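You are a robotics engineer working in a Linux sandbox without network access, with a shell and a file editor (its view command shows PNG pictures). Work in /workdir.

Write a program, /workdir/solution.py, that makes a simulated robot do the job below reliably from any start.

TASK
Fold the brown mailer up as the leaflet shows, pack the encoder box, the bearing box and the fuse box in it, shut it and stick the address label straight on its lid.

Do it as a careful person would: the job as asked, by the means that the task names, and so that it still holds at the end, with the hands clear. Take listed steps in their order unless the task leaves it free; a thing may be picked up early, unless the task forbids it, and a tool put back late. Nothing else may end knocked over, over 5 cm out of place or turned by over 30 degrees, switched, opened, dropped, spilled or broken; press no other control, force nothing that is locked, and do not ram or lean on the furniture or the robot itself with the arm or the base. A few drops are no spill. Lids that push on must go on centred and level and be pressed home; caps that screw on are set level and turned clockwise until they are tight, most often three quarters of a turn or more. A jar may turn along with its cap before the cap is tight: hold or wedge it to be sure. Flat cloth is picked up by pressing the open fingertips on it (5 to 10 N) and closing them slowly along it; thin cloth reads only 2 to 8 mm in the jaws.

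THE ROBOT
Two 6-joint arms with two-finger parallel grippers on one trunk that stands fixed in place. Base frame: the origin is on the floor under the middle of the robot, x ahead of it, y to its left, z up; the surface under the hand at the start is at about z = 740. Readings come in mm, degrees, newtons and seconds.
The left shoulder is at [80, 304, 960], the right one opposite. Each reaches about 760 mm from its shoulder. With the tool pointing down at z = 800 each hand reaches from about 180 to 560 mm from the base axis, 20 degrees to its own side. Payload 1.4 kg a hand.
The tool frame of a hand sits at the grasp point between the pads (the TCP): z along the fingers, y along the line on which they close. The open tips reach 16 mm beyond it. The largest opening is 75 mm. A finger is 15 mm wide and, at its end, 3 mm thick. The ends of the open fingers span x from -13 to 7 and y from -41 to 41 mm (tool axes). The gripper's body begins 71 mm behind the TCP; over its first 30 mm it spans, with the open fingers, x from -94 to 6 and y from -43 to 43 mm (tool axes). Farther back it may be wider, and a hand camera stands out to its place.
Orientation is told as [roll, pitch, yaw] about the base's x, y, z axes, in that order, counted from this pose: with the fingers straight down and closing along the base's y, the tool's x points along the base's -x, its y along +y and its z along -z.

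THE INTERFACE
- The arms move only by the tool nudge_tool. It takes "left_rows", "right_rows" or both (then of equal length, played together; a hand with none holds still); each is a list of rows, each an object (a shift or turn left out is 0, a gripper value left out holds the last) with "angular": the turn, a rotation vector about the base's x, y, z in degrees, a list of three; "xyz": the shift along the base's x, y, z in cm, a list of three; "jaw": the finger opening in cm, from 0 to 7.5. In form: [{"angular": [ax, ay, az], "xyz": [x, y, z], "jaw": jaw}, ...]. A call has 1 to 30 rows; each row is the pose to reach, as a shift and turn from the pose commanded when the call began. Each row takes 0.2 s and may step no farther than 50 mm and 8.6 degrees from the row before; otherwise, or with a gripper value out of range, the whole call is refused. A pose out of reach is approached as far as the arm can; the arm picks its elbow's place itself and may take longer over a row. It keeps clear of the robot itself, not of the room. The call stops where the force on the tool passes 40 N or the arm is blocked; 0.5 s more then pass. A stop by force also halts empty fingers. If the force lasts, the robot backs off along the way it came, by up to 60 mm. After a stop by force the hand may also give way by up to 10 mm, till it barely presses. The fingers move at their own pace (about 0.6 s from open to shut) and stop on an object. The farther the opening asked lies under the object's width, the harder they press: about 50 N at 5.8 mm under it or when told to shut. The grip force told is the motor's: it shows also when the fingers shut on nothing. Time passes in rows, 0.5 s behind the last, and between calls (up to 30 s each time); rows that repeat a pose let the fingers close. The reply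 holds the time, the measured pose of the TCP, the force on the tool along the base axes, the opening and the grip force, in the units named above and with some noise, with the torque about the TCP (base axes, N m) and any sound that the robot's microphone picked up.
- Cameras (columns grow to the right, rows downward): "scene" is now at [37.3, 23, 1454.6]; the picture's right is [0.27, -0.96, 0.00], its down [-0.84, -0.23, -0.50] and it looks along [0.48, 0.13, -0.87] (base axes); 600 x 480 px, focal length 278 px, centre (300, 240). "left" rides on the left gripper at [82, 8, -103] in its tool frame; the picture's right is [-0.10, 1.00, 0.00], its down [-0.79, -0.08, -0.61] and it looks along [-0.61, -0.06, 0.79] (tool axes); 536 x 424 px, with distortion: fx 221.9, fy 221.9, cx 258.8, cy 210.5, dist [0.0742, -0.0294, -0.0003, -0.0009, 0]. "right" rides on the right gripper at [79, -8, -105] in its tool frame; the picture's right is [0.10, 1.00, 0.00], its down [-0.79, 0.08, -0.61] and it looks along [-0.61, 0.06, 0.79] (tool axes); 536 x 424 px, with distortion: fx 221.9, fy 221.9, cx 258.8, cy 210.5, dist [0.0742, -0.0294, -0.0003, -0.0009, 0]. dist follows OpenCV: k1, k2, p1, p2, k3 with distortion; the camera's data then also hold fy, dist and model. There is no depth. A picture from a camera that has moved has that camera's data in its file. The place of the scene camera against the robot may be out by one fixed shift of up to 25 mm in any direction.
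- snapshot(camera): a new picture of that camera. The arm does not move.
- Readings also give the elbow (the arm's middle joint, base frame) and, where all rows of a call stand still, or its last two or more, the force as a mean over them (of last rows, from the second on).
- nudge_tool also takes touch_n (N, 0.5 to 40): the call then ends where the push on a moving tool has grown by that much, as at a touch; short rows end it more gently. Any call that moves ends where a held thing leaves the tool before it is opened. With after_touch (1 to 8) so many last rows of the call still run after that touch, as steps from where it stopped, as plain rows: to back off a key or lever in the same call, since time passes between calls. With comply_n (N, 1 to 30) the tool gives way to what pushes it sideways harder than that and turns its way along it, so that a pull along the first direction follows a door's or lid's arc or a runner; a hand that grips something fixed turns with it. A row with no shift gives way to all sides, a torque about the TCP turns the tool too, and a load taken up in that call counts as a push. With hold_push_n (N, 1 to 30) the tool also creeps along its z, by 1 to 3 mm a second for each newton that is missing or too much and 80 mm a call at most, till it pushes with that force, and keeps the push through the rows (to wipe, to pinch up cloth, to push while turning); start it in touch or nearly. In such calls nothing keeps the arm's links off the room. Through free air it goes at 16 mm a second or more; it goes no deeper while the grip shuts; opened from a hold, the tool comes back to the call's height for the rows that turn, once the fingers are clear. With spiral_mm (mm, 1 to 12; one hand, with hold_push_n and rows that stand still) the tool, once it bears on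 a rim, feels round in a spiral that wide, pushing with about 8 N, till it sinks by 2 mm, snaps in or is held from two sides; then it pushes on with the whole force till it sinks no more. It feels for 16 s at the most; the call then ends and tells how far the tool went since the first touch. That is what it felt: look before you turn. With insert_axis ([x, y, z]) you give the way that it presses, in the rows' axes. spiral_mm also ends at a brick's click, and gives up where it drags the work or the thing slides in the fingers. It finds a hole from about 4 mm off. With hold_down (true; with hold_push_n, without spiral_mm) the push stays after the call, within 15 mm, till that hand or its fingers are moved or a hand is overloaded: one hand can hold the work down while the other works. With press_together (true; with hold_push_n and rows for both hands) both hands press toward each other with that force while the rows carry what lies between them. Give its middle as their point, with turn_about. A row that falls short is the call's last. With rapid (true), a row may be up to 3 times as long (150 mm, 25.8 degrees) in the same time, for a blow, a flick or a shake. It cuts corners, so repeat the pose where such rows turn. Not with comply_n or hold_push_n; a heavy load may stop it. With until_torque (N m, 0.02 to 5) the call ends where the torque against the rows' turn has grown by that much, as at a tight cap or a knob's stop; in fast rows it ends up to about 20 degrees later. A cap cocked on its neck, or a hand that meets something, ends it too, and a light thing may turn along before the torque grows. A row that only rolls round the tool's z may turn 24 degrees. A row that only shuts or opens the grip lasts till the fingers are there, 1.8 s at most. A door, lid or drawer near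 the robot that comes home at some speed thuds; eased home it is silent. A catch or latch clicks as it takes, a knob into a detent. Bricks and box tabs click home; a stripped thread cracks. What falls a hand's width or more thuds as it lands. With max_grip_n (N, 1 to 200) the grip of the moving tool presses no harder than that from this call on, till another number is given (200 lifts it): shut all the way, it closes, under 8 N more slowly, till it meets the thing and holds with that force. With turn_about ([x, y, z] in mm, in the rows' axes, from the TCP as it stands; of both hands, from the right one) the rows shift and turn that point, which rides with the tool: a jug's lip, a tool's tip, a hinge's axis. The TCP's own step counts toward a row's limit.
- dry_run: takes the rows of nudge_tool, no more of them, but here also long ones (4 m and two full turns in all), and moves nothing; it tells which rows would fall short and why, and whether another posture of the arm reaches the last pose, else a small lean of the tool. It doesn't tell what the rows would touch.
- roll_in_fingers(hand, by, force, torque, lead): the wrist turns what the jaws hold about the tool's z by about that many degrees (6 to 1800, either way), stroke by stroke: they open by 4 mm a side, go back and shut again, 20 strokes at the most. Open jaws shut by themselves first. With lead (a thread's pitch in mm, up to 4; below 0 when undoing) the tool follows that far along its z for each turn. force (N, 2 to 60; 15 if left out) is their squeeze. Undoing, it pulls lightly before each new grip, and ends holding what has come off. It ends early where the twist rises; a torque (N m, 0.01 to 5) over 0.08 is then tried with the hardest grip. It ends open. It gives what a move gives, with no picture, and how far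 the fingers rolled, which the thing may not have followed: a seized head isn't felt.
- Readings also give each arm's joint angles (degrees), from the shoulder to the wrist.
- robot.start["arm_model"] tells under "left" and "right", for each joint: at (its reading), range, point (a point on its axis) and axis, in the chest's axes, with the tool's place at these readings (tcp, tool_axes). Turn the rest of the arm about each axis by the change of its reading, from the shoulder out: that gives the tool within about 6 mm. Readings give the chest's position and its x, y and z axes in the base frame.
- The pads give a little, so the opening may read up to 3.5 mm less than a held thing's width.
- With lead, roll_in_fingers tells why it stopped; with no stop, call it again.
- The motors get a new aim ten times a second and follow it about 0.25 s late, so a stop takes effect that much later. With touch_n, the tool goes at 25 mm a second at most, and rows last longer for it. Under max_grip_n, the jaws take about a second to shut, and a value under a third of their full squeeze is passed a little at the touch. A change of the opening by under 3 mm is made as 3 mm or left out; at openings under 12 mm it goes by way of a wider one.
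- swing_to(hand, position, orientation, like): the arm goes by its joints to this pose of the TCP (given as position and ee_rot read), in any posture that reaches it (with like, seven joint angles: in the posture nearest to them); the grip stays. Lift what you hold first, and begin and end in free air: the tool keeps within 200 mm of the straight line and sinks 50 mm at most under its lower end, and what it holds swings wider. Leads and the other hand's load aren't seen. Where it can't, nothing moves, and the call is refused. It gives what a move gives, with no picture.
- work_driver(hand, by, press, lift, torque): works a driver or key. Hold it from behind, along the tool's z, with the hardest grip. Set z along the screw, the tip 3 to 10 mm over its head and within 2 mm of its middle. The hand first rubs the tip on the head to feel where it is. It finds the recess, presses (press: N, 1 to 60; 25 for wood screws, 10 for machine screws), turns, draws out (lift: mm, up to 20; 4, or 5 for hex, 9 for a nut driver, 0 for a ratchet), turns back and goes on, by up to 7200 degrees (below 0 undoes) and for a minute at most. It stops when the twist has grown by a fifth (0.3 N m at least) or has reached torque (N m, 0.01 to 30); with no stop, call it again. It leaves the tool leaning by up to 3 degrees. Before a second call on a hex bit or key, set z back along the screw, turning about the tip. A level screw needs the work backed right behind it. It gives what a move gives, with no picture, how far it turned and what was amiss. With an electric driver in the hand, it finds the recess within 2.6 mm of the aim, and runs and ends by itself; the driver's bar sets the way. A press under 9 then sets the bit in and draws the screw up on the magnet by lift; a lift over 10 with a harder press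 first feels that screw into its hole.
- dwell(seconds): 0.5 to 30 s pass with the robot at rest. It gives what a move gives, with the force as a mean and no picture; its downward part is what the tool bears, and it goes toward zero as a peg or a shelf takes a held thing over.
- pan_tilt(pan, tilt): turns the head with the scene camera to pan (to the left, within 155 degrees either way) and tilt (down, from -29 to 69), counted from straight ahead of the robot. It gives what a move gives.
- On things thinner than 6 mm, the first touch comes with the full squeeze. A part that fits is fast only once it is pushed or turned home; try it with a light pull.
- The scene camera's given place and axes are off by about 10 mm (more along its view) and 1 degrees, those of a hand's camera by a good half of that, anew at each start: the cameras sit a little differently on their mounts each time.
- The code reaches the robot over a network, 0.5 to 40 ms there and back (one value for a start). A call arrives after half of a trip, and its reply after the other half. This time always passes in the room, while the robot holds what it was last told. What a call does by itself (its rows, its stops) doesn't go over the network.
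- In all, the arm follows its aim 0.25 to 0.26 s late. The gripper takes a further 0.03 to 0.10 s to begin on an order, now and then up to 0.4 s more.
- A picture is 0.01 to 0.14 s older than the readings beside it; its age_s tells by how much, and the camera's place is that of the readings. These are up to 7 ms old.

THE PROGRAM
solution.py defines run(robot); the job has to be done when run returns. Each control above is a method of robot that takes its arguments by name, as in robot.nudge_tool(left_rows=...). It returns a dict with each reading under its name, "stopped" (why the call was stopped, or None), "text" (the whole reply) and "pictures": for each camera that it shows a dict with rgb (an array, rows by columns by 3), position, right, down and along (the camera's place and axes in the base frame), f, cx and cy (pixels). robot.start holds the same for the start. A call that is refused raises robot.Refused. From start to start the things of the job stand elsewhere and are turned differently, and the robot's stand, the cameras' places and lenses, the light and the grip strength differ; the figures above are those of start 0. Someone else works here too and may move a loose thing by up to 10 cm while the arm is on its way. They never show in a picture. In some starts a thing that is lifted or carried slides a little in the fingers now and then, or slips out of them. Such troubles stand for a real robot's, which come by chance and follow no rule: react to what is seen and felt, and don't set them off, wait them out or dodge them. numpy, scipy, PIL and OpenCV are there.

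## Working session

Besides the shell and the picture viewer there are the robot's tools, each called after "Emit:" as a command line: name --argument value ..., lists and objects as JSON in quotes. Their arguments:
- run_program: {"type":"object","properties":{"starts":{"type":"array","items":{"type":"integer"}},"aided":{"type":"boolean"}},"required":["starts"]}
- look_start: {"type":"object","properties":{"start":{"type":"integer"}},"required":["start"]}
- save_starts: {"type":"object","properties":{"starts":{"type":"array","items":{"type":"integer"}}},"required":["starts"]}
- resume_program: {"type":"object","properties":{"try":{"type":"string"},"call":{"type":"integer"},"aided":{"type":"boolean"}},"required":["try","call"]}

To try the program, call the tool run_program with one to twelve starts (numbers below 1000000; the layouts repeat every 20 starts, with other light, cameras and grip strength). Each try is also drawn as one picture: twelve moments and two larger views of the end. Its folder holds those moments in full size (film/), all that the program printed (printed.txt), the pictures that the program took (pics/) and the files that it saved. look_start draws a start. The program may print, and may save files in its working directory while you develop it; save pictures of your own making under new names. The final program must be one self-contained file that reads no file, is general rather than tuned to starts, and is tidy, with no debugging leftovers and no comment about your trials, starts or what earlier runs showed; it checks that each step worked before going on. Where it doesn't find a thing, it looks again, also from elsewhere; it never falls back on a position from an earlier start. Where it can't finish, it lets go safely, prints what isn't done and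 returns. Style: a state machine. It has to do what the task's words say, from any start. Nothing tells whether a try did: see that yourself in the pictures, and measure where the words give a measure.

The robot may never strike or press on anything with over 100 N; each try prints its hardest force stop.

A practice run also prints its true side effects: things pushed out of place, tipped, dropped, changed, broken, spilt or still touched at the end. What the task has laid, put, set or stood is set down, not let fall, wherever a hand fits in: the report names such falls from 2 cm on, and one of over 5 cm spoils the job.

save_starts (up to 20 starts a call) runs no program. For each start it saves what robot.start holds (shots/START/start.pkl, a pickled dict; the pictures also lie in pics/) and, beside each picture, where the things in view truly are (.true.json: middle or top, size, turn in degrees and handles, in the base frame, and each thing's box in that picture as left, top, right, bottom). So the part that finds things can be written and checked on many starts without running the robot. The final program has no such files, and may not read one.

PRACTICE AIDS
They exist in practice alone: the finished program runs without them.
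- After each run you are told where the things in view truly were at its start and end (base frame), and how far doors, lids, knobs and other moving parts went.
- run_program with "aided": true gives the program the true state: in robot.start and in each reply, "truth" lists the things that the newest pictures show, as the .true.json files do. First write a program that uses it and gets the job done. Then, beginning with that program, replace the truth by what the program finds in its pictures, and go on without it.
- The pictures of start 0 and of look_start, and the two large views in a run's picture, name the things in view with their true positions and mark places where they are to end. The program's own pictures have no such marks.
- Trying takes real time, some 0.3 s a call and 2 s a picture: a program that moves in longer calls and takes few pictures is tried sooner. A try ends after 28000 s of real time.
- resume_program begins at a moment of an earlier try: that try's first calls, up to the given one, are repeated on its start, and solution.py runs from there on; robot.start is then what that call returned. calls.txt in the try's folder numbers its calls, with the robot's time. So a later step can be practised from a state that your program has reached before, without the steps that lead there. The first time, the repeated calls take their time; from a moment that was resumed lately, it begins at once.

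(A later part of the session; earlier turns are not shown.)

```bash
cd /workdir && cat src/b_motion.py src/dev.py
```

```text
# -------------------------------------------------------------------- motion

PLAY = np.array([0.42, 0.6, 0.95, 1.27, 1.03, 0.82])     # degrees by which friction holds each joint back
PLAY_PER_LOAD = np.array([0.0, 0.1, 0.0, 0.0, 0.0, 0.0])
DROOP = np.array([0.0, -0.25, -0.08, 0.0, 0.0, 0.0])
STIFFNESS = np.array([80.0, 80, 80, 10, 10, 10])         # N m per radian
BACKLASH = np.array([0.18, 0.01, 0.0, 0.02, 0.06, 0.03])
FLEX = 0.07                                              # the links' give, as a share of the motors'
SAG = np.array([0.0, 0.06, 0.03, 0.35, 0.5, 0.1])        # degrees per N m of the arm's own weight
MASSES = np.array([1.5, 1.0, 0.45, 0.4, 0.75])
MOST_STRAIN = 80.0                                       # mm by which a command may lie beyond what the hand touches
ROW_MM, ROW_DEG, ROW_JOINT_DEG, MAX_ROWS = 48.0, 8.3, 12.0, 30

# What calibration finds for each arm: joint offsets, the shift and turn of its root, those of its camera.
USUAL_ERRORS = np.r_[np.zeros(10), -0.93, np.zeros(7)]
ERROR_SPREAD = np.r_[1, 0.4, 0.4, 4, 2, 4, 15, 8, 8, 0.25, 0.25, 0.25, 5, 5, 5, 0.5, 0.5, 0.5]


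class Trouble(Exception):
    """Something went wrong that looking again and trying anew may mend."""


class OutOfReach(Trouble):
    """The robot would not go as far as it was told."""


class Step:
    """One row of a hand's path: true pose, opening (mm) and the force (N) to press with."""

    def __init__(self, pose, jaw=None, push=None):
        self.pose, self.jaw, self.push = pose, jaw, np.zeros(3) if push is None else push


class Arm:
    def __init__(self, side, reading):
        self.side = side
        self.link = Linkage(side)
        self.errors = USUAL_ERRORS.copy()
        self.read(reading)
        self.command = self.link.forward(self.q)
        self.mount = self.command.inv() * View(reading["pictures"][side]).pose
        self.white = np.ones(3)
        self.load = np.zeros((0, 3))        # points on what the hand carries, in its tool's axes
        self.heading, self.stopped = np.zeros(6), False
        self.goal = self.pose
        self.jaw = self.width

    def read(self, reading):
        get = lambda name: reading[f"{self.side}_{name}"]
        self.q = self.link.inverse(Pose(get("position"), from_rpy(get("ee_rot"))))
        self.force = np.array(get("ft_force"))
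        self.width = get("grip_width")
        self.squeeze = get("gripper_force")

    def weight(self, q):
        """The torque (N m) of the arm's own weight at each joint."""
        pose, points, axes = self.link.chain(q)
        centres = np.vstack([(points[1:5] + points[2:]) / 2, pose([-35, 0, -95])])
        torques = np.cross((centres - points[:, None]) / 1000, -9.81 * Z) @ axes[..., None]
        return np.triu(torques[..., 0], -1) @ MASSES

    def root(self, errors):
        R = turn(errors[9:12])
        return Pose(self.link.root + errors[6:9] - R @ self.link.root, R)

    def tool(self, joints, errors):
        return self.root(errors) * self.link.forward(joints + errors[:6])

    def camera(self, joints, errors):
        return self.tool(joints, errors) * self.mount.nudged(errors[12:])

    @property
    def joints(self):
        """The joint readings with what the gears and links give way."""
        lead = self.link.inverse(self.command) - self.q
        return self.q + SAG * self.weight(self.q) - BACKLASH * np.clip(lead / PLAY, -1, 1) - FLEX * lead

    @property
    def pose(self):
        return self.tool(self.joints, self.errors)

    def joints_for(self, pose):
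        q = self.link.inverse(self.root(self.errors).inv() * pose) - self.errors[:6]
        return q - SAG * self.weight(q)

    def margin(self, pose):
        """Degrees left to the nearest joint limit, for a pose or a stack of poses; below zero it is out of reach."""
        root = self.root(self.errors).inv()
        q = self.link.inverse(Pose(root(pose.p), root.R @ pose.R)) - self.errors[:6]
        return np.minimum(q - JOINT_MIN, JOINT_MAX - q).min(-1)

    def spare(self, pose):
        """Like the margin, with every five millimetres between the hand and the trunk counted as a degree."""
        return min(self.margin(pose), trunk_gap(self.link.forward(self.joints_for(pose))(BULK)) / 5)

    def solids(self):
        """The hand and the forearm as convex clouds of points."""
        pose, spine = self.pose, self.link.spine(self.q)
        cube = np.array([(x, y, z) for x in (-1, 1) for y in (-1, 1) for z in (-1, 1)]) * 42
        links = [np.vstack([a + cube, b + cube]) for a, b in zip(spine, spine[1:])]
        return [pose(part) for part in hand_parts(round(self.width))] + links

    def rows_between(self, a, b):
        """How many rows it takes from one command to another, for the tool's step and the joints' pace."""
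        gap, swing = b.minus(a), np.abs(self.link.inverse(b) - self.link.inverse(a)).max()
        return int(max(np.linalg.norm(gap[:3]) / ROW_MM, np.linalg.norm(gap[3:]) / ROW_DEG, min(swing / ROW_JOINT_DEG, 6))) + 1

    def caught_up(self):
        return self.stopped or (np.abs(self.link.inverse(self.command) - DROOP - self.q) < 1.6 * PLAY + 0.5).all()

    def commands(self, steps):
        """Poses to command so that the joints, held back by friction, follow the steps.

        A push is lessened where its command would lie in the trunk, which the robot would refuse."""
        q, poses = self.q.copy(), []
        for step in steps:
            wanted = self.joints_for(step.pose)
            moving = np.abs(wanted - q) > 0.2
            self.heading = np.where(moving, np.sign(wanted - q), 0.7 * self.heading)
            q = np.where(moving, wanted, q)
            J = self.link.jacobian(wanted)
            torque = J.T @ step.push
            torque /= max(1, 1000 * np.linalg.norm(J @ (torque / STIFFNESS)) / MOST_STRAIN)
            play = PLAY + PLAY_PER_LOAD * np.abs(torque - self.weight(wanted))
            aim = wanted + DROOP + self.heading * (BACKLASH + (1 + FLEX) * play)
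            strain = (1 + FLEX) * np.degrees(torque / STIFFNESS)
            for share in (1, 0.85, 0.7, 0.55, 0.4):
                pose = self.link.forward(np.clip(aim + share * strain, JOINT_MIN + 0.5, JOINT_MAX - 0.5))
                if not step.push.any() or trunk_gap(pose(BULK)) > 10:
                    break
            poses.append(pose)
        return poses


def line(start, end, mm=40.0, deg=7.0, jaw=None, push=None):
    """Steps along a straight line."""
    d = end.minus(start)
    n = int(max(1, np.ceil(np.linalg.norm(d[:3]) / mm), np.ceil(np.linalg.norm(d[3:]) / deg)))
    return [Step(start.nudged(d * (i + 1) / n), jaw, push) for i in range(n)]


class Route:
    """The shortest way for a hand between two poses that keeps off the obstacles, by way of some trial poses.

    What is carried from one low pose to another stays low where it can, and goes round other things."""

    MARGIN = 20.0

    def __init__(self, arm, start, end, width, end_width, obstacles, table):
        self.arm, self.obstacles, self.table = arm, obstacles, table
        self.low = len(arm.load) > 0 and max(start.p[2], end.p[2]) < TABLE + 80
        self.ends = [(pose, w, min(self.gap(pose, w), self.MARGIN)) for pose, w in ((start, width), (end, end_width))]
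        nodes = [start, end] + [pose for pose in self.trials(start, end) if self.gap(pose, max(width, end_width)) > 5]
        places, axes = np.array([n.p for n in nodes]), np.array([n.R for n in nodes])
        angles = np.degrees(np.arccos(np.clip((np.einsum("aij,bij->ab", axes, axes) - 1) / 2, -1, 1)))
        cost = np.hypot(np.linalg.norm((places - places[:, None]) * [1, 1, 1 + 5 * self.low], axis=-1), 4 * angles) + 30
        known = set()
        while True:
            before, path = dijkstra(cost, indices=0, return_predecessors=True)[1], [1]
            while path[0]:
                path.insert(0, before[path[0]])
            fresh = set(zip(path, path[1:])) - known
            if not fresh or len(known) > 400:
                break
            for a, b in fresh:
                cost[a, b] += self.penalty(nodes[a], nodes[b], end_width if a else max(width, end_width * (b == 1)))
            known |= fresh
        self.poses = [nodes[i] for i in path]

    def trials(self, start, end):
        chance = np.random.default_rng(0)
        poses = [pose.shifted(way * far) for pose in (start, end) for way in (Z, -pose.R[:, 2]) for far in (45, 100, 170)]
        link = self.arm.link
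        first, last = (np.clip(link.inverse(pose), JOINT_MIN, JOINT_MAX) for pose in (start, end))
        for i, share in enumerate(chance.uniform(size=60 + 24 * self.low)):
            pose = Pose(start.toward(end, share).p + chance.normal(0, 90, 3), link.forward(first + share * (last - first)).R)
            pose.p[2] = chance.uniform(830, 1030) if i < 60 else max(start.p[2], end.p[2])
            poses.append(pose.nudged(np.r_[0, 0, 0, chance.normal(0, 10, 3) * (i < 60)]))
        return poses

    def gap(self, pose, width):
        """The least room around the hand, its load and the forearm; a joint near its limit counts as little room."""
        points, radii = self.obstacles[:, :3], self.obstacles[:, 3]
        spine = self.arm.link.spine(self.arm.link.inverse(pose))[1:]
        gaps = [segment_gap(a, b, points) - 36 for a, b in zip(spine, spine[1:])] + [hand_gap(pose, width, points)]
        hand = pose(np.vstack(hand_parts(round(width)) + [self.arm.load]))
        if len(self.arm.load):
            gaps.append(cdist(pose(self.arm.load), points).min(0))
        if self.low and pose.p[2] < TABLE + 80:
            hand = np.vstack([hand, pose(self.arm.load) * [1, 1, 0] + Z * (TABLE + CARD + self.MARGIN)])
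        return min((np.min(gaps, 0) - radii).min(), hand[:, 2].min() - TABLE - CARD, self.table.clearance(hand).min(),
                   trunk_gap(pose(BULK)) + self.MARGIN - 8, 5 * self.arm.margin(pose) + self.MARGIN)

    def penalty(self, a, b, width):
        for step in line(a, b, 20, 8)[::-1]:
            wanted = min([self.MARGIN] + [room + 0.2 * np.linalg.norm(step.pose.p - pose.p) for pose, _, room in self.ends])
            lack = wanted - 2 - self.gap(step.pose, width)
            if lack > 0:
                return 2000 + 100 * max(lack, *(wanted - self.gap(s.pose, width) for s in line(a, b, 45, 15)))
        return 0


class Rig:
    """Both arms, moved by true poses."""

    def __init__(self, robot):
        self.robot = robot
        self.arms = {side: Arm(side, robot.start) for side in SIDES}
        self.left, self.right = self.arms["left"], self.arms["right"]
        self.reply = robot.start
        self.mailer, self.table, self.clicks, self.attempt = None, None, 0, 0
        self.white, self.head = np.ones(3), None        # the scene camera's colour of the table, and its true pose

    def take(self, reply):
        self.reply = reply
        self.clicks += "heard: click" in reply["text"]
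        for arm in self.arms.values():
            arm.read(reply)

    def play(self, paths, settle=0, **options):
        """Runs {arm: steps} together, the shorter path waiting at its end, then rests for some rows."""
        count = max(len(steps) for steps in paths.values()) + settle
        tracks = {}
        for arm, steps in paths.items():
            aims = list(zip(arm.commands(steps), (step.jaw for step in steps)))
            tracks[arm] = [(arm.command, None)] + aims + aims[-1:] * (count - len(steps))
            arm.goal = steps[-1].pose
        rows = []
        for i in range(count):
            parts = max(arm.rows_between(track[i][0], track[i + 1][0]) for arm, track in tracks.items())
            for k in range(1, parts + 1):
                rows.append({arm: (track[i][0].toward(track[i + 1][0], k / parts), track[i + 1][1])
                             for arm, track in tracks.items()})
        while rows:
            done = self.send(rows[:MAX_ROWS], options)
            if not done:
                stop = self.reply["stopped"]
                raise Trouble(f"a move was cut short ({stop})") if stop else OutOfReach("a move fell short")
            rows = self.bridge(rows[done:])

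    def bridge(self, rows):
        """The rows, led in from where the hands are commanded now."""
        if not rows:
            return rows
        parts = max(arm.rows_between(arm.command, pose) for arm, (pose, _) in rows[0].items())
        return [{arm: (arm.command.toward(pose, k / parts), None) for arm, (pose, _) in rows[0].items()}
                for k in range(1, parts)] + rows

    def send(self, rows, options):
        """One call; returns how many rows are done, or 0 if it was stopped by anything but a giving grip."""
        arguments = dict(options)
        for arm in rows[0]:
            sent = arguments[f"{arm.side}_rows"] = []
            for row in rows:
                pose, jaw = row[arm]
                d = pose.minus(arm.command)
                sent.append({"xyz": (d[:3] / 10).tolist(), "angular": d[3:].tolist()})
                if jaw is not None:
                    sent[-1]["jaw"] = jaw / 10
                    arm.jaw = jaw
        self.take(self.robot.nudge_tool(**arguments))
        stop = self.reply["stopped"] or ""
        whole = not stop and "short" not in self.reply["text"]
        gave = re.search(r"row (\d+).*left the tool", stop)
        for arm in self.arms.values() if stop else rows[0]:
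            arm.command = rows[-1][arm][0] if whole else arm.link.forward(arm.q)
            arm.stopped |= not whole
            if not whole and not gave:
                arm.goal = arm.pose
        return len(rows) if whole else max(int(gave.group(1)) - 1, 1) if gave else 0

    def resync(self, arm):
        """After a stop the robot sets its own command: finds it again by rocking the joints in free air."""
        middle, misses = arm.link.inverse(arm.command), []
        for sway in (-2.5, 2.5):
            aim = middle + sway * np.array([0.5, -0.8, 1, -1, 1, 1])
            halfway = arm.command.toward(arm.link.forward(aim), 0.5)
            self.send([{arm: (pose, None)} for pose in [halfway] + [arm.link.forward(aim)] * 3], {})
            misses.append(arm.q + DROOP - aim)
        arm.command = arm.link.forward(aim + np.mean(misses, 0))
        arm.goal, arm.stopped = arm.pose, False

    def go(self, arm, pose, settle=0, **how):
        self.play({arm: line(arm.goal, pose, **how)}, settle)

    def wait(self, seconds):
        self.take(self.robot.dwell(seconds=seconds))

    def expect(self, arm, least, most):
        """Checks by their opening that the fingers hold what they should."""
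        if not least <= arm.width <= most:
            raise Trouble(f"the {arm.side} hand holds {arm.width:.0f} mm instead of {least:.0f} to {most:.0f}")

    def expect_at(self, arm, pose, within):
        if (off := np.linalg.norm(arm.pose.p - pose.p)) > within:
            raise Trouble(f"the {arm.side} hand is held up {off:.0f} mm from where it should be")

    def other(self, arm):
        return self.left if arm is self.right else self.right

    def obstacles(self, arm):
        """Points that a hand must keep off, each with a radius."""
        other = self.other(arm)
        spine = other.link.spine(other.q)
        links = np.vstack([np.linspace(a, b, 6) for a, b in zip(spine, spine[1:])])
        clouds = [(self.mailer.skin(), CARD / 2), (other.pose(hand_cloud(round(other.width))), 8), (links, 50)]
        return np.vstack([np.c_[cloud, np.full(len(cloud), radius)] for cloud, radius in clouds])

    def reach(self, arm, pose, jaw=None, settle=0):
        """Through free air to a pose."""
        width = arm.width if jaw is None else jaw
        ways = Route(arm, arm.goal, pose, arm.width, width, self.obstacles(arm), self.table).poses
        steps = line(*ways[:2]) if len(ways) > 2 else []
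        for a, b in list(zip(ways, ways[1:]))[len(ways) > 2:]:
            steps += [Step(a, jaw)] + line(a, b, jaw=jaw)
        self.play({arm: steps}, settle)

    def look(self, arm):
        """A picture from a hand's camera, placed by the calibration, with the arms masked out."""
        for _ in range(3):
            if not arm.caught_up():
                self.wait(0.6)
        view = View(self.robot.snapshot(camera=arm.side)["pictures"][arm.side], arm.white)
        view.pose, view.joints = arm.camera(arm.joints, arm.errors), arm.joints
        for solid in arm.solids()[:3] + self.other(arm).solids():
            view.hide(solid, 5)
        view.note_table(self.table)
        return view

    def overview(self):
        """A picture from the scene camera, with the arms masked out."""
        view = View(self.robot.snapshot(camera="scene")["pictures"]["scene"], self.white)
        if self.head:
            view.pose, view.doubt = self.head, np.repeat([3, 0.25], 3)
            view.note_table(self.table)
        for solid in self.left.solids() + self.right.solids():
            view.hide(solid, 3 if self.head else 10)
        return view

    def glance(self, guess, arms=(), shift=3.0):
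        """The mailer as the cameras show it from where they are, or None if it does not look like the guess."""
        views = [self.look(arm) for arm in arms] + [self.overview()]
        fit = Fit(views, guess.mailer, doubts(shift, 0.4 * shift, bent_creases(guess.mailer) | guess.spreads))
        return fit.mailer if fit.agreeing > 0.65 * fit.expected else None

import pickle, os, glob, gzip, inspect, time, traceback, sys
np.set_printoptions(precision=1, suppress=True, linewidth=220)
def truth(o): return {t['name'].replace('brown mailer ',''):t for t in o.get('truth',[])}
SHORT={'front wall':'F','back wall':'B','lid':'Lid','tuck flap':'T'}
for s_ in SIDES:
    for a_,b_ in (('outer wall','o'),('wall top','t'),('inner wall','i'),('front ear','fe'),('back ear','be'),('lid wing','w')): SHORT[f'{s_} {a_}']=s_[0].upper()+b_
TRUE={('wall',-1):'front wall',('wall',1):'back wall','lid':'lid','tuck':'tuck flap'}
for s_,n_ in((-1,'left'),(1,'right')): TRUE.update({('outer',s_):n_+' outer wall',('top',s_):n_+' wall top',('inner',s_):n_+' inner wall',('ear',s_,-1):n_+' front ear',('ear',s_,1):n_+' back ear',('wing',s_):n_+' lid wing'})
LOG=[None]; DEV=dict(stop=None,touch=False,abort=False,hook=None)
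def log(*a):
    if LOG[0]: print(*a,file=LOG[0],flush=True)
def say(*a): print(*a); log(*a)
class Counting:
    def __init__(s,robot,n=0): s._r=robot; s.n=n; s.start=robot.start; s.Refused=robot.Refused; s.last=robot.start; s.T=truth(robot.start); s.clock=robot.start['clock']
    def __getattr__(s,name):
        f=getattr(s._r,name)
        def call(**k):
            s.n+=1
            try: o=f(**k)
            except s.Refused as e: log('   REFUSED',s.n,str(e)[:200]); raise
            s.last=o; s.T.update(truth(o)); s.clock=o.get('clock',s.clock)
            for ln in o['text'].split('\n'):
                if any(w in ln.lower() for w in('sound','click','thud','heard')): log('   SOUND',s.n,ln[:100])
                if 'short' in ln: log('   SHORT',s.n,ln[:160])
            if o.get('stopped'): log('   STOP',s.n,o['stopped'][:160])
            return o
        return call
def true_mailer(rig):
    t=rig.robot.T
    if 'brown mailer' not in t: return None
    m=t['brown mailer']; A=np.zeros(len(PANELS))
    for n,k in TRUE.items():
        if k in t: A[INDEX[n]]=t[k]['now']
    M=Mailer([*m['centre'][:2],m['yaw']],A); M.tilt=m['tilt']; return M
def shape(m,old=None): return f'M{np.round(m.place)} '+(f't{m.tilt:.0f} ' if getattr(m,'tilt',0)>.9 else '')+' '.join(f'{SHORT[k]}={m[n]:.0f}' for n,k in TRUE.items() if abs(m[n]-(old[n] if old else 0))>.9)
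class Pk(pickle.Pickler):
    def persistent_id(s,o):
        if isinstance(o,Counting): return 'ROBOT'
        return o.__name__ if isinstance(o,type) and globals().get(o.__name__) is o and o.__module__==Pose.__module__ else None
    def reducer_override(s,o):
        if isinstance(o,View):
            d={k:v for k,v in vars(o).items() if not(isinstance(v,np.ndarray) and v.size>999)}; d['mask']=np.packbits(o.open>0,axis=1) if hasattr(o,'open') else None
            return object.__new__,(View,),d
        if isinstance(o,np.ndarray) and o.shape==CELLS.shape[:2]: return np.asarray,(np.round(o).astype('i2').tolist(),'f4')
        return NotImplemented
class Unp(pickle.Unpickler):
    def persistent_load(s,n): return None if n=='ROBOT' else globals()[n]
def dump(o,f):
    with gzip.open(f,'wb',1) as h: Pk(h).dump(o)
def undump(f):
    try: return Unp(gzip.open(f,'rb')).load()
    except gzip.BadGzipFile: return Unp(open(f,'rb')).load()
def checkpoint(job,name):
    tr=job.troubles; job.troubles=None; _ck(job,name); job.troubles=tr
def _ck(job,name):
    rig=job.rig; r=rig.robot; rig.reply={k:v for k,v in rig.reply.items() if k!='pictures'}; p=rig.reply
    dump((job,r.T),f'ck_{r.n}_{name}.pkl'); print(r.n,name,r.clock,*p['left_position'],*p['right_position'],file=open('cks.txt','a'))
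def restore(robot):
    st=robot.start; best=None
    for f in sorted(glob.glob('/workdir/runs/*/cks.txt'),key=os.path.getmtime,reverse=True)[:40]:
        for ln in open(f):
            w=ln.split(); e=np.abs(np.array(w[3:],float)-np.r_[st['left_position'],st['right_position']]).max()+min(abs(st['clock']-float(w[2])),5)/3
            if best is None or e<best[0]-.1: best=e,os.path.dirname(f)+f'/ck_{w[0]}_{w[1]}.pkl',int(w[0])
    print('restored',best[1],round(best[0],1)); job,T=undump(best[1]); r=Counting(robot,best[2]); r.T={**T,**r.T}; job.rig.robot=r; job.rig.take(st); job.troubles=Job(r).troubles if 'left' in st.get('pictures',{}) and 'right' in st['pictures'] else (Trouble,r.Refused,ValueError,IndexError,cv2.error); job.tries.clear(); return job
_g=np.array([(u,v,-1.5) for u in np.arange(-243,244,5.) for v in np.arange(-119,276,5.)]); _o=PANEL_MAP[((_g[:,1]+300)*2).astype(int),((_g[:,0]+300)*2).astype(int)]
FINE,FINE_PANEL=np.vstack([_g[_o>=0],RIM]),np.r_[_o[_o>=0],RIM_PANEL]
def touching(m,pose,w,lim=2):
    q=pose.inv()(m.locate(FINE,FINE_PANEL)); out=[]
    for nm,h in zip(('f-','f+','body','wrist','cam'),hand_faces(round(w))):
        d=(q@h[:,:3].T+h[:,3]).max(1)-1.5
        for i in np.unique(FINE_PANEL[d<lim]):
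            k=np.nonzero(FINE_PANEL==i)[0]; k=k[d[k].argmin()]
            out.append(f"{nm}:{SHORT[TRUE[PANELS[i].name]] if i else 'floor'}{d[k]:.0f}"+(f"@{q[k].round().astype(int).tolist()}".replace(' ','') if nm[0]=='f' and q[k][2]<5 else ''))
    return ' '.join(out)
def wrapped(cls,name):
    def deco(f):
        old=getattr(cls,name); setattr(cls,name,lambda self,*a,**k:f(old,self,*a,**k))
    return deco
@wrapped(Rig,'play')
def _(old,rig,paths,settle=0,**k):
    f=sys._getframe(2)
    while f.f_code.co_name in('play','go','<lambda>','_'): f=f.f_back
    tag=f.f_code.co_name+('<'+f.f_back.f_code.co_name if f.f_code.co_name in('reach','press','let_go') else '')
    low=min(a.margin(s.pose) for a,st in paths.items() for s in st)
    try: old(rig,paths,settle,**k)
    finally:
        t=true_mailer(rig); m=rig.mailer
        if m:
            here=Mailer(m.place+(t.place-rig.t0.place),t.angles) if t and getattr(rig,'t0',None) else m
            shown=getattr(rig,'shown',None); changed=t and (shown is None or np.abs(np.r_[t.place-shown.place,t.angles-shown.angles]).max()>.95)
            if not tag.startswith('reach') or changed or low<0:
                log(f' [{rig.robot.n}] {tag}: '+''.join(f'{a.side[0]}{here.pose.inv()(a.pose(TIP)).round().astype(int).tolist()} e{(a.pose.minus(a.goal)[:3]@m.pose.R).round().astype(int).tolist()} w{a.width:.1f} {"F"+str(a.force.round().astype(int).tolist())+" " if np.linalg.norm(a.force)>14 else ""}'.replace(', ',',') for a in paths)+(f'LOW{low:.0f} ' if low<0 else '')+(shape(t,shown) if changed else '')+(''.join(f' |{a.side[0]} '+touching(here,a.pose,a.width) for a in paths) if t else ''))
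            if changed: rig.shown=t
@wrapped(Rig,'look')
def _(old,rig,arm):
    v=old(rig,arm); v.pic=f'{rig.robot.n}_{arm.side}'; v.white=arm.white; return v
@wrapped(Rig,'overview')
def _(old,rig):
    v=old(rig); v.pic=f'{rig.robot.n}_scene'; v.white=rig.white; return v
@wrapped(Rig,'resync')
def _(old,rig,arm):
    old(rig,arm); log('   resync',arm.side)
@wrapped(Route,'__init__')
def _(old,r,arm,start,end,w,w2,*a):
    old(r,arm,start,end,w,w2,*a); p=[r.penalty(x,y,w2 if i else w) for i,(x,y) in enumerate(zip(r.poses,r.poses[1:]))]
    if max(p)>0 or r.ends[1][2]<0: log('   ROUTE',arm.side,'penalty',np.round(p),'ends',np.round([e[2] for e in r.ends]))
@wrapped(Job,'fitted')
def _(old,job,views,guesses,shift=3.0):
    rig=job.rig; t=true_mailer(rig); spreads=guesses[0][1]; dump((views,[g[0] for g in guesses],spreads,shift,t),f'fit_{rig.robot.n}.pkl'); fit=old(job,views,guesses,shift); m=fit.mailer
    if t:
        d=m.place-t.place; d[2]=wrap(d[2]); rig.t0=Mailer(t.place+0,t.angles); rig.t0.place[2]=m.place[2]-d[2]; rig.t0.place[2]=t.place[2]
        log(f' [{rig.robot.n}] SEE {len(views)}v {fit.agreeing}/{fit.expected} d{d} '+' '.join(f'{SHORT[k]}={m[n]:.0f}/{t[n]:.0f}'+'!'*int(abs(m[n]-t[n])>4) for n,k in TRUE.items() if abs(m[n]-t[n])>2 or (n in spreads and spreads[n]>5)))
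    else: log(f' [{rig.robot.n}] SEE {len(views)}v {fit.agreeing}/{fit.expected} {shape(m)}')
    return fit
@wrapped(Job,'still_there')
def _(old,job,arm):
    r=old(job,arm); t=true_mailer(job.rig); d=t and job.rig.mailer.place-t.place; log(f' [{job.rig.robot.n}] GLANCE {r} d{d}'); return r
@wrapped(Job,'sight_blank')
def _(old,job):
    old(job); t=true_mailer(job.rig); log('   cal',len(job.sightings),'blank',job.rig.mailer.place,t and t.place)
    for a in job.rig.arms.values(): log('   ',a.errors)
_way=way_to
def way_to(rig,m,goal):
    c,g,p=_way(rig,m,goal); log(f'   WAY cost {c:.0f} best goal {goal.min():.0f}@{PLACES[goal.argmin()]}',g and (type(g).__name__,getattr(g,'arm',rig.left).side,getattr(g,'pose',Pose()).p),g and p[-1]); return c,g,p
_fb=find_box
def find_box(view,name,near=None,table=None):
    b=_fb(view,name,near,table)
    if 'scene' not in getattr(view,'pic','scene') and JOB:
        t=JOB[0].rig.robot.T.get(name); log('   box',view.pic,name,b and (b.place,round(b.level)),t and (t['centre'],t['yaw'],t['tilt']))
    return b
JOB=[]
for _n in [n for n in STATES]:
    def _mk(n):
        @wrapped(Job,n)
        def _(old,job):
            name=n+(str(job.fold_number) if n=='fold' else str(len(job.packed)) if n=='pack' else ''); r=job.rig.robot
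            if r.n: checkpoint(job,name)
            t=true_mailer(job.rig); log(f'== {name} {FOLDS[job.fold_number].name if n=="fold" else ""} call {r.n} t={r.clock:.0f} real={time.time()-T0[0]:.0f} {t and shape(t)}')
            if DEV['stop'] and name==DEV['stop']: raise SystemExit
            try: return old(job)
            except job.troubles as e:
                log('!! TROUBLE',name,str(e)[:120])
                if not isinstance(e,(Trouble,r.Refused)): say(traceback.format_exc()[-700:])
                if DEV['abort']: print('TROUBLE',name,e); raise SystemExit
                raise
    _mk(_n)
T0=[0]
def run(robot):
    LOG[0]=open('log.txt','w'); T0[0]=time.time()
    job=Job(Counting(robot)) if robot.start['clock']==0 else restore(robot); JOB.append(job)
    try:
        if DEV['hook']: DEV['hook'](job)
        job.run()
    except SystemExit: pass
    except Exception: say(traceback.format_exc()[-900:])
    t=true_mailer(job.rig); say('END',job.state,job.fold_number,len(job.packed),f't={job.rig.robot.clock:.0f}',t and shape(t))
@wrapped(Rig,'glance')
def _(old,rig,guess,arms=(),shift=3.0):
    m=old(rig,guess,arms,shift); t=true_mailer(rig)
    if not arms:
        log(f' [{rig.robot.n}] MID',m and (m.place-guess.mailer.place,round(m['lid']),round(m['tuck'])),t and (t.place-rig.t0.place,t['lid'],t['tuck']))
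        if m and t: rig.t0=Mailer(t.place+0,t.angles)
    return m
```

```bash
cd /workdir && for s in 21 26 27 34; do echo "--- $s"; awk '/^== shut/,/^== peel/' runs/162_start$s/log.txt | cut -c1-200 | head -32; done; echo; awk '/^== shut/,/^== peel/' runs/163_start26/log.txt | cut -c1-200 | head -40
```

```text
--- 21
== shut  call 737 t=1239 real=2279 M[386.  55. -51.] F=89 B=89 Lid=-57 T=66 Lo=90 Lt=90 Li=90 Lfe=89 Lbe=89 Lw=94 Ro=90 Rt=90 Ri=90 Rfe=89 Rbe=89 Rw=94
 [741] GLANCE True d[  -2.6   -5.2 -360.5]
 [743] shut: l[-2,160,146] e[-2,-2,-2] w70.3  |l 
 [744] shut: l[-3,103,155] e[-2,-3,-5] w70.1 M[385.  54. -51.] B=90 Lid=-32 T=81 |l f-:T-0
 [745] shut: l[-3,68,147] e[-3,-3,-4] w70.3 M[385.  54. -51.] Lid=-15 T=94 |l f-:T-1
 [746] shut: l[-3,54,133] e[-2,-1,-3] w70.3 M[385.  54. -51.] Lid=-8 T=112 |l f-:T-0
 [747] shut: l[-3,49,125] e[-2,-1,-4] w64.8 M[385.  54. -51.] Lid=-2 T=127 |l f-:T-1
 [748] shut: l[-3,33,134] e[-2,-5,1] w39.6 M[384.  53. -51.] Lid=-1 T=122 |l f-:T-1 f+:Lid1
 [749] shut: l[-2,14,128] e[-2,-5,2] w37.0 M[383.  52. -51.] Lid=16 T=123 |l f-:T-1 f+:Lid0
 [750] shut: l[-2,-5,114] e[-2,-7,2] w37.0 M[383.  52. -51.] Lid=37 |l f-:T-1 f+:Lid0
 [751] shut: l[-2,-15,102] e[0,-7,2] w37.0 M[385.  52. -50.] Lid=50 |l f-:T0 f+:Lid-1
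 [752] shut: l[-1,-20,90] e[2,-5,2] w38.4 M[387.  53. -50.] Lid=59 |l f-:T1 f+:Lid-0
 [753] shut: l[0,-22,93] e[4,5,4] w50.2 M[391.  55. -49.] Lid=56 T=110 |l f+:Lid-0
 [754] shut: l[0,-30,91] e[4,6,3] w62.4 M[391.  55. -49.] Lid=62 T=109 |l f+:Lid0
 [755] shut: l[-1,-36,90] e[3,7,2] w73.7 M[390.  54. -49.] Lid=69 T=106 |l f+:Lid1
 [756] shut: l[-2,-39,80] e[3,7,1] w73.7 M[390.  54. -49.] Lid=82 T=97 |l f+:Lid1
 [757] shut: l[-2,-41,74] e[3,6,0] w73.7 M[390.  54. -49.] Lid=90 T=90 |l f+:Lid1
 [758] shut: l[-1,-40,72] e[2,6,-1] w73.7 M[389.  55. -49.] Lid=92 T=88 |l f+:Lid0
 [759] rise: l[3,-41,136] e[5,4,3] w73.4 M[388.  55. -49.] T=89 |l 
 [764] SEE 3v 1130/1207 d[-0.8 -4.9 -0.6] Lw=89/94! Rw=89/94!
== peel  call 764 t=1280 real=2352 M[388.  55. -49.] F=89 B=91 Lid=91 T=89 Lo=90 Lt=90 Li=90 Lfe=89 Lbe=89 Lw=94 Ro=90 Rt=90 Ri=89 Rfe=89 Rbe=89 Rw=94
--- 26
== shut  call 711 t=1196 real=2177 M[402.  48. -56.] F=89 B=89 Lid=-55 T=64 Lo=90 Lt=90 Li=89 Lfe=89 Lbe=89 Lw=94 Ro=90 Rt=90 Ri=89 Rfe=89 Rbe=89 Rw=92
 [718] GLANCE True d[   1.5    5.5 -359.9]
 [720] shut: l[-2,157,146] e[-2,-1,-5] w70.4  |l f-:T1
 [721] shut: l[-1,101,158] e[1,-4,-3] w70.4 M[402.  48. -57.] B=90 Lid=-42 T=79 |l f-:T-3
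 [722] shut: l[-2,67,146] e[-2,-3,-6] w70.6 M[402.  48. -56.] Lid=-28 T=105 |l f-:T0
 [723] shut: l[-3,57,130] e[-3,3,-6] w70.6 M[402.  48. -56.] Lid=-24 T=121 |l f-:T0
 [724] shut: l[-3,56,123] e[-2,7,-6] w64.6 M[402.  48. -56.] Lid=-23 T=132 |l f-:T0
 [725] shut: l[-4,45,129] e[-3,-1,-5] w38.9 M[392.  42. -57.] t2 Lid=-27 T=138 |l f+:Lid-8@[-1,26,-18] f+:T-8@[-1,26,-27]
 [726] shut: l[-5,33,126] e[-5,-3,0] w38.9 M[384.  37. -57.] Lid=-10 |l f-:T1 f+:Lid-3@[5,21,-25] f+:T-3@[2,21,-27]
 [727] shut: l[-2,14,114] e[-3,-4,3] w38.7 M[384.  37. -57.] Lid=12 T=141 |l f+:Lid-3 f+:T-2@[6,20,-34]
 [728] shut: l[0,7,101] e[-1,-4,0] w38.7 M[384.  37. -57.] Lid=26 T=144 |l f+:Lid-3 f+:T-1@[5,19,-39]
 [729] shut: l[1,4,90] e[0,-2,2] w38.7 M[384.  37. -57.] Lid=39 T=145 |l f-:T2 f+:Lid-2 f+:T2@[9,16,-45]
 [730] shut: l[3,8,92] e[2,10,3] w50.8 M[384.  38. -57.] Lid=22 T=134 |l f+:Lid-3 f+:T-3@[4,27,-49]
 [731] shut: l[3,7,91] e[1,9,2] w62.1 M[376.  33. -57.] Lid=13 T=118 |l f-:T2@[-29,-28,-1] f+:Lid-3 f+:T-2@[4,31,-56] body:Lid-0 body:T1
 [732] shut: l[2,4,92] e[-1,10,4] w74.3 M[371.  31. -56.] Lid=6 T=90 |l f+:Lid-3 f+:T2@[8,34,-64] body:Lid-4 body:T-3
 [733] shut: l[3,4,91] e[0,12,13] w74.2 F[0,2,17]  |l f+:Lid-3 f+:T1@[9,34,-64] body:Lid-4 body:T-4
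 [734] shut: l[4,5,91] e[0,13,18] w74.2 F[-2,3,19] M[371.  31. -56.] t1 Lid=8 |l f-:T1@[-51,-35,-25] f+:Lid-2 body:Lid-4 body:T-4
 [735] shut: l[6,11,90] e[2,18,17] w74.3 F[0,2,20] M[371.  31. -56.] t6 Lid=16 T=92 |l f-:T-11@[-5,-47,-40] body:Lid-3 body:T-3
 [736] rise: l[9,4,138] e[5,5,5] w74.2 M[365.  27. -56.] Lid=6 T=84 |l f+:Lid0
 [737] reach<watch: l[-138,46,237] e[0,2,1] w74.2 M[365.  28. -57.] Lid=-4 T=82 |l 
 [741] SEE 3v 845/1033 d[-0.7  5.8  1. ] Lid=89/-4! T=87/82! Lw=89/94! Rw=89/92
== peel  call 741 t=1239 real=2266 M[365.  28. -57.] F=90 B=90 Lid=-4 T=82 Lo=90 Lt=90 Li=89 Lfe=89 Lbe=89 Lw=94 Ro=90 Rt=91 Ri=89 Rfe=89 Rbe=89 Rw=92
--- 27
== shut  call 665 t=1126 real=2111 M[384.  50. -51.] F=89 B=89 Lid=-55 T=63 Lo=90 Lt=90 Li=89 Lfe=89 Lbe=89 Lw=93 Ro=90 Rt=90 Ri=89 Rfe=89 Rbe=89 Rw=93
 [672] GLANCE True d[   0.6   -2.  -360.5]
 [674] shut: l[-2,160,151] e[-2,0,0] w69.5  |l 
 [675] shut: l[-4,101,157] e[-4,-4,-3] w69.4 M[384.  50. -51.] B=90 Lid=-32 T=80 |l f-:T-0
 [676] shut: l[-3,64,148] e[-3,-5,-3] w69.5 M[384.  50. -51.] Lid=-15 T=94 |l f-:T-0
 [677] shut: l[-3,52,135] e[-3,-2,-2] w69.6 M[384.  50. -51.] Lid=-8 T=111 |l f-:T0
 [678] shut: l[-3,48,127] e[-3,-1,-2] w67.0 M[384.  50. -51.] Lid=-3 T=124 |l f-:T-0
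 [679] shut: l[-3,34,133] e[-3,-2,0] w38.5 M[383.  49. -51.] Lid=-5 T=126 |l f-:T-1 f+:Lid-1
 [680] shut: l[-4,18,130] e[-2,-4,3] w38.4 M[379.  44. -53.] Lid=11 T=125 |l f-:T-0 f+:Lid1
 [681] shut: l[-4,-1,116] e[-2,-5,4] w38.4 M[380.  44. -53.] Lid=32 |l f-:T-1 f+:Lid0
 [682] shut: l[-3,-10,104] e[-1,-6,3] w38.5 M[381.  44. -52.] Lid=45 |l f-:T-1 f+:Lid0
 [683] shut: l[-2,-15,92] e[1,-5,4] w38.6 M[382.  44. -52.] Lid=57 |l f-:T-1 f+:Lid0
 [684] shut: l[-1,-18,94] e[4,4,5] w50.2 M[386.  45. -51.] Lid=53 T=111 |l f-:T1 f+:Lid0
 [685] shut: l[-2,-26,89] e[3,5,1] w61.8 M[386.  45. -51.] Lid=63 T=109 |l f+:Lid-0
 [686] shut: l[-2,-30,92] e[2,9,4] w74.6 M[385.  45. -51.] Lid=65 |l f+:Lid-0
 [687] shut: l[-2,-34,80] e[2,7,1] w74.5 M[385.  45. -51.] Lid=82 T=97 |l f+:Lid-0
 [688] shut: l[-2,-34,74] e[2,8,1] w74.5 M[385.  45. -51.] Lid=89 T=90 |l f+:Lid-0
 [689] shut: l[-3,-36,73] e[1,6,0] w74.6 M[385.  45. -51.] Lid=92 T=88 |l f+:Lid0
 [690] rise: l[3,-41,135] e[6,1,2] w74.4 M[384.  45. -51.] Lid=91 T=89 |l 
 [695] SEE 3v 1032/1083 d[-0.1  0.2  0.1] Lid=88/91 Lw=89/93! Rw=89/93!
== peel  call 695 t=1167 real=2199 M[384.  45. -51.] F=89 B=91 Lid=91 T=89 Lo=90 Lt=90 Li=89 Lfe=89 Lbe=89 Lw=93 Ro=90 Rt=91 Ri=89 Rfe=89 Rbe=89 Rw=93
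--- 34
== shut  call 595 t=1029 real=1940 M[376.  60. -51.] F=89 B=89 Lid=-55 T=64 Lo=90 Lt=90 Li=89 Lfe=89 Lbe=89 Lw=94 Ro=90 Rt=90 Ri=89 Rfe=89 Rbe=89 Rw=88
 [599] GLANCE True d[   8.     2.3 -359.9]
 [601] shut: l[1,154,150] e[1,-5,0] w70.2  |l f-:T-0
 [602] shut: l[-2,101,158] e[-2,-4,-2] w70.2 M[376.  60. -51.] B=90 Lid=-33 T=79 |l f-:T-1
 [603] shut: l[-3,65,148] e[-3,-4,-3] w70.2 M[376.  60. -51.] Lid=-17 T=94 |l f-:T-1
 [604] shut: l[-2,52,134] e[-2,-2,-2] w70.5 M[376.  60. -51.] Lid=-10 T=111 |l f-:T0
 [605] shut: l[-3,48,127] e[-3,-1,-1] w64.8 M[376.  60. -51.] Lid=-6 T=123 |l f-:T-0
 [606] shut: l[-2,33,136] e[-3,-3,2] w38.4 M[374.  59. -51.] Lid=-3 T=121 |l f-:T0 f+:Lid-0
 [607] shut: l[-3,12,129] e[-3,-6,3] w38.7 M[373.  58. -51.] Lid=15 T=120 |l f-:T0 f+:Lid-0
 [608] shut: l[-3,-6,115] e[-2,-6,3] w38.4 M[374.  57. -51.] Lid=36 |l f-:T0 f+:Lid-1
 [609] shut: l[-3,-15,103] e[0,-6,3] w38.7 M[377.  57. -51.] Lid=48 |l f-:T1 f+:Lid-0
 [610] shut: l[-3,-20,90] e[0,-6,2] w38.7 M[377.  57. -51.] Lid=60 |l f-:T1 f+:Lid-1
 [611] shut: l[-2,-24,94] e[3,5,5] w50.1 M[383.  60. -50.] Lid=57 T=110 |l f+:Lid0
 [612] shut: l[-2,-32,90] e[3,6,2] w61.8 M[383.  60. -50.] Lid=63 T=108 |l f+:Lid-1
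 [613] shut: l[-2,-38,90] e[2,8,3] w74.4 M[382.  60. -50.] Lid=68 T=106 |l f+:Lid0
 [614] shut: l[-2,-41,80] e[2,7,2] w74.4 M[382.  60. -50.] Lid=82 T=97 |l f+:Lid-0
 [615] shut: l[-2,-42,74] e[1,6,1] w74.4 M[381.  60. -50.] Lid=89 T=91 |l f+:Lid-0
 [616] shut: l[-2,-43,72] e[2,5,-1] w74.4 M[381.  60. -50.] Lid=92 T=88 |l f+:Lid0
 [617] rise: l[1,-45,137] e[4,3,4] w74.1  |l 
 [622] SEE 3v 1128/1186 d[8.5 1.5 0.6] Lid=88/91 Lw=89/94!
== peel  call 622 t=1067 real=2020 M[381.  60. -50.] F=89 B=91 Lid=91 T=89 Lo=90 Lt=90 Li=89 Lfe=89 Lbe=89 Lw=94 Ro=90 Rt=90 Ri=89 Rfe=89 Rbe=89 Rw=89

== shut  call 711 t=1196 real=0 M[402.  48. -56.] F=89 B=89 Lid=-55 T=64 Lo=90 Lt=90 Li=89 Lfe=89 Lbe=89 Lw=94 Ro=90 Rt=90 Ri=89 Rfe=89 Rbe=89 Rw=92
   WAY cost 343 best goal 11@[380.  45. -50.] ('WallGrip', 'right', array([ 34. , -46.5,  65.5])) [ 380.   45. -410.]
 [714] take_wall: r[30,-47,51] e[0,-1,1] w13.9  |r 
 [715] take_wall: r[30,-47,51] e[0,0,1] w2.9 M[403.  48. -56.] F=90 |r f-:F-1 f+:F1@[-22,-1,2]
 [716] slide: r[32,-47,51] e[2,9,1] w2.9 M[392.  45. -52.] t1  |r f-:F-1@[-23,-1,2] f+:F-0
 [717] leave_wall: r[32,-48,96] e[1,-1,0] w33.8  |r 
 [722] SEE 3v 1086/1128 d[-2.3  5.4  1.3] F=88/89 Rw=95/92
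 [729] GLANCE True d[  -1.3    7.1 -358.9]
 [731] shut: l[0,160,149] e[0,2,-1] w70.4  |l 
 [732] follow: l[-3,102,157] e[-4,-2,-3] w70.4 M[392.  45. -51.] B=90 Lid=-33 T=80 |l f-:T-1
 [733] follow: l[-4,65,148] e[-5,-4,-4] w70.6 M[392.  45. -51.] Lid=-16 T=96 |l f-:T0
 [734] follow: l[-4,53,134] e[-5,-1,-2] w70.6 M[392.  45. -51.] Lid=-9 T=112 |l f-:T0
 [735] follow: l[-5,48,127] e[-5,-1,-2] w65.0 M[392.  45. -51.] Lid=-4 T=126 |l f-:T0
 [736] follow: l[-4,35,135] e[-4,-2,1] w39.4 M[390.  43. -51.] Lid=-7 |l f-:T1 f+:Lid-1
 [737] follow: l[-5,17,129] e[-3,-3,3] w36.9 M[389.  40. -52.] Lid=11 T=127 |l f-:T1 f+:Lid-0
 [738] MID (array([-2.4, -4.6, -0.5]), 14, 126) (array([-3., -5.,  0.]), np.float64(10.9), np.float64(126.9))
 [739] follow: l[-4,-4,114] e[-4,-1,3] w36.9 M[390.  40. -52.] Lid=34 T=126 |l f-:T2 f+:Lid-0
 [740] follow: l[-4,-13,103] e[-2,-2,3] w37.1 M[391.  40. -52.] Lid=46 |l f-:T2 f+:Lid-2
 [741] follow: l[-3,-20,91] e[0,-1,3] w38.3 M[394.  40. -52.] Lid=57 |l f-:T1 f+:Lid-2
 [742] follow: l[-2,-21,94] e[2,7,5] w49.9 M[395.  40. -51.] Lid=55 T=111 |l f+:Lid-1
 [743] follow: l[-3,-30,90] e[2,7,2] w62.5 M[395.  40. -51.] Lid=63 T=109 |l f+:Lid-0
 [744] follow: l[-3,-37,89] e[2,9,1] w74.0 M[395.  40. -51.] Lid=69 T=106 |l f+:Lid-1
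 [745] follow: l[-2,-40,80] e[2,8,1] w73.8 M[395.  40. -51.] Lid=82 T=97 |l f+:Lid-0
 [746] follow: l[-2,-41,72] e[2,8,-1] w73.8 M[395.  40. -51.] Lid=91 T=88 |l f+:Lid-0
 [747] shut: l[-2,-41,72] e[3,7,-1] w74.0  |l f+:Lid0
 [748] rise: l[1,-48,136] e[5,0,3] w73.8 M[394.  40. -51.]  |l 
 [753] SEE 3v 1108/1155 d[-1.9  6.1  0.6] Lw=90/94 Rw=90/92
 [757] GLANCE True d[  -3.     6.5 -359.4]
 [759] press_lid: l[-2,-26,71] e[-2,-1,-1] w0.0  |l f-:Lid0 f+:Lid0
 [760] press_lid: l[-2,-25,70] e[-2,1,-2] w0.0  |l f-:Lid0 f+:Lid-1
 [761] let_go<press_lid: l[2,-23,112] e[4,2,2] w0.0  |l 
 [766] SEE 3v 1148/1198 d[-2.6  6.1  0.6] Lid=87/91 Lw=90/94 Rw=90/92
== peel  call 766 t=1278 real=122 M[394.  40. -51.] F=89 B=91 Lid=91 T=89 Lo=90 Lt=90 Li=89 Lfe=89 Lbe=89 Lw=94 Ro=90 Rt=90 Ri=89 Rfe=89 Rbe=89 Rw=92
```

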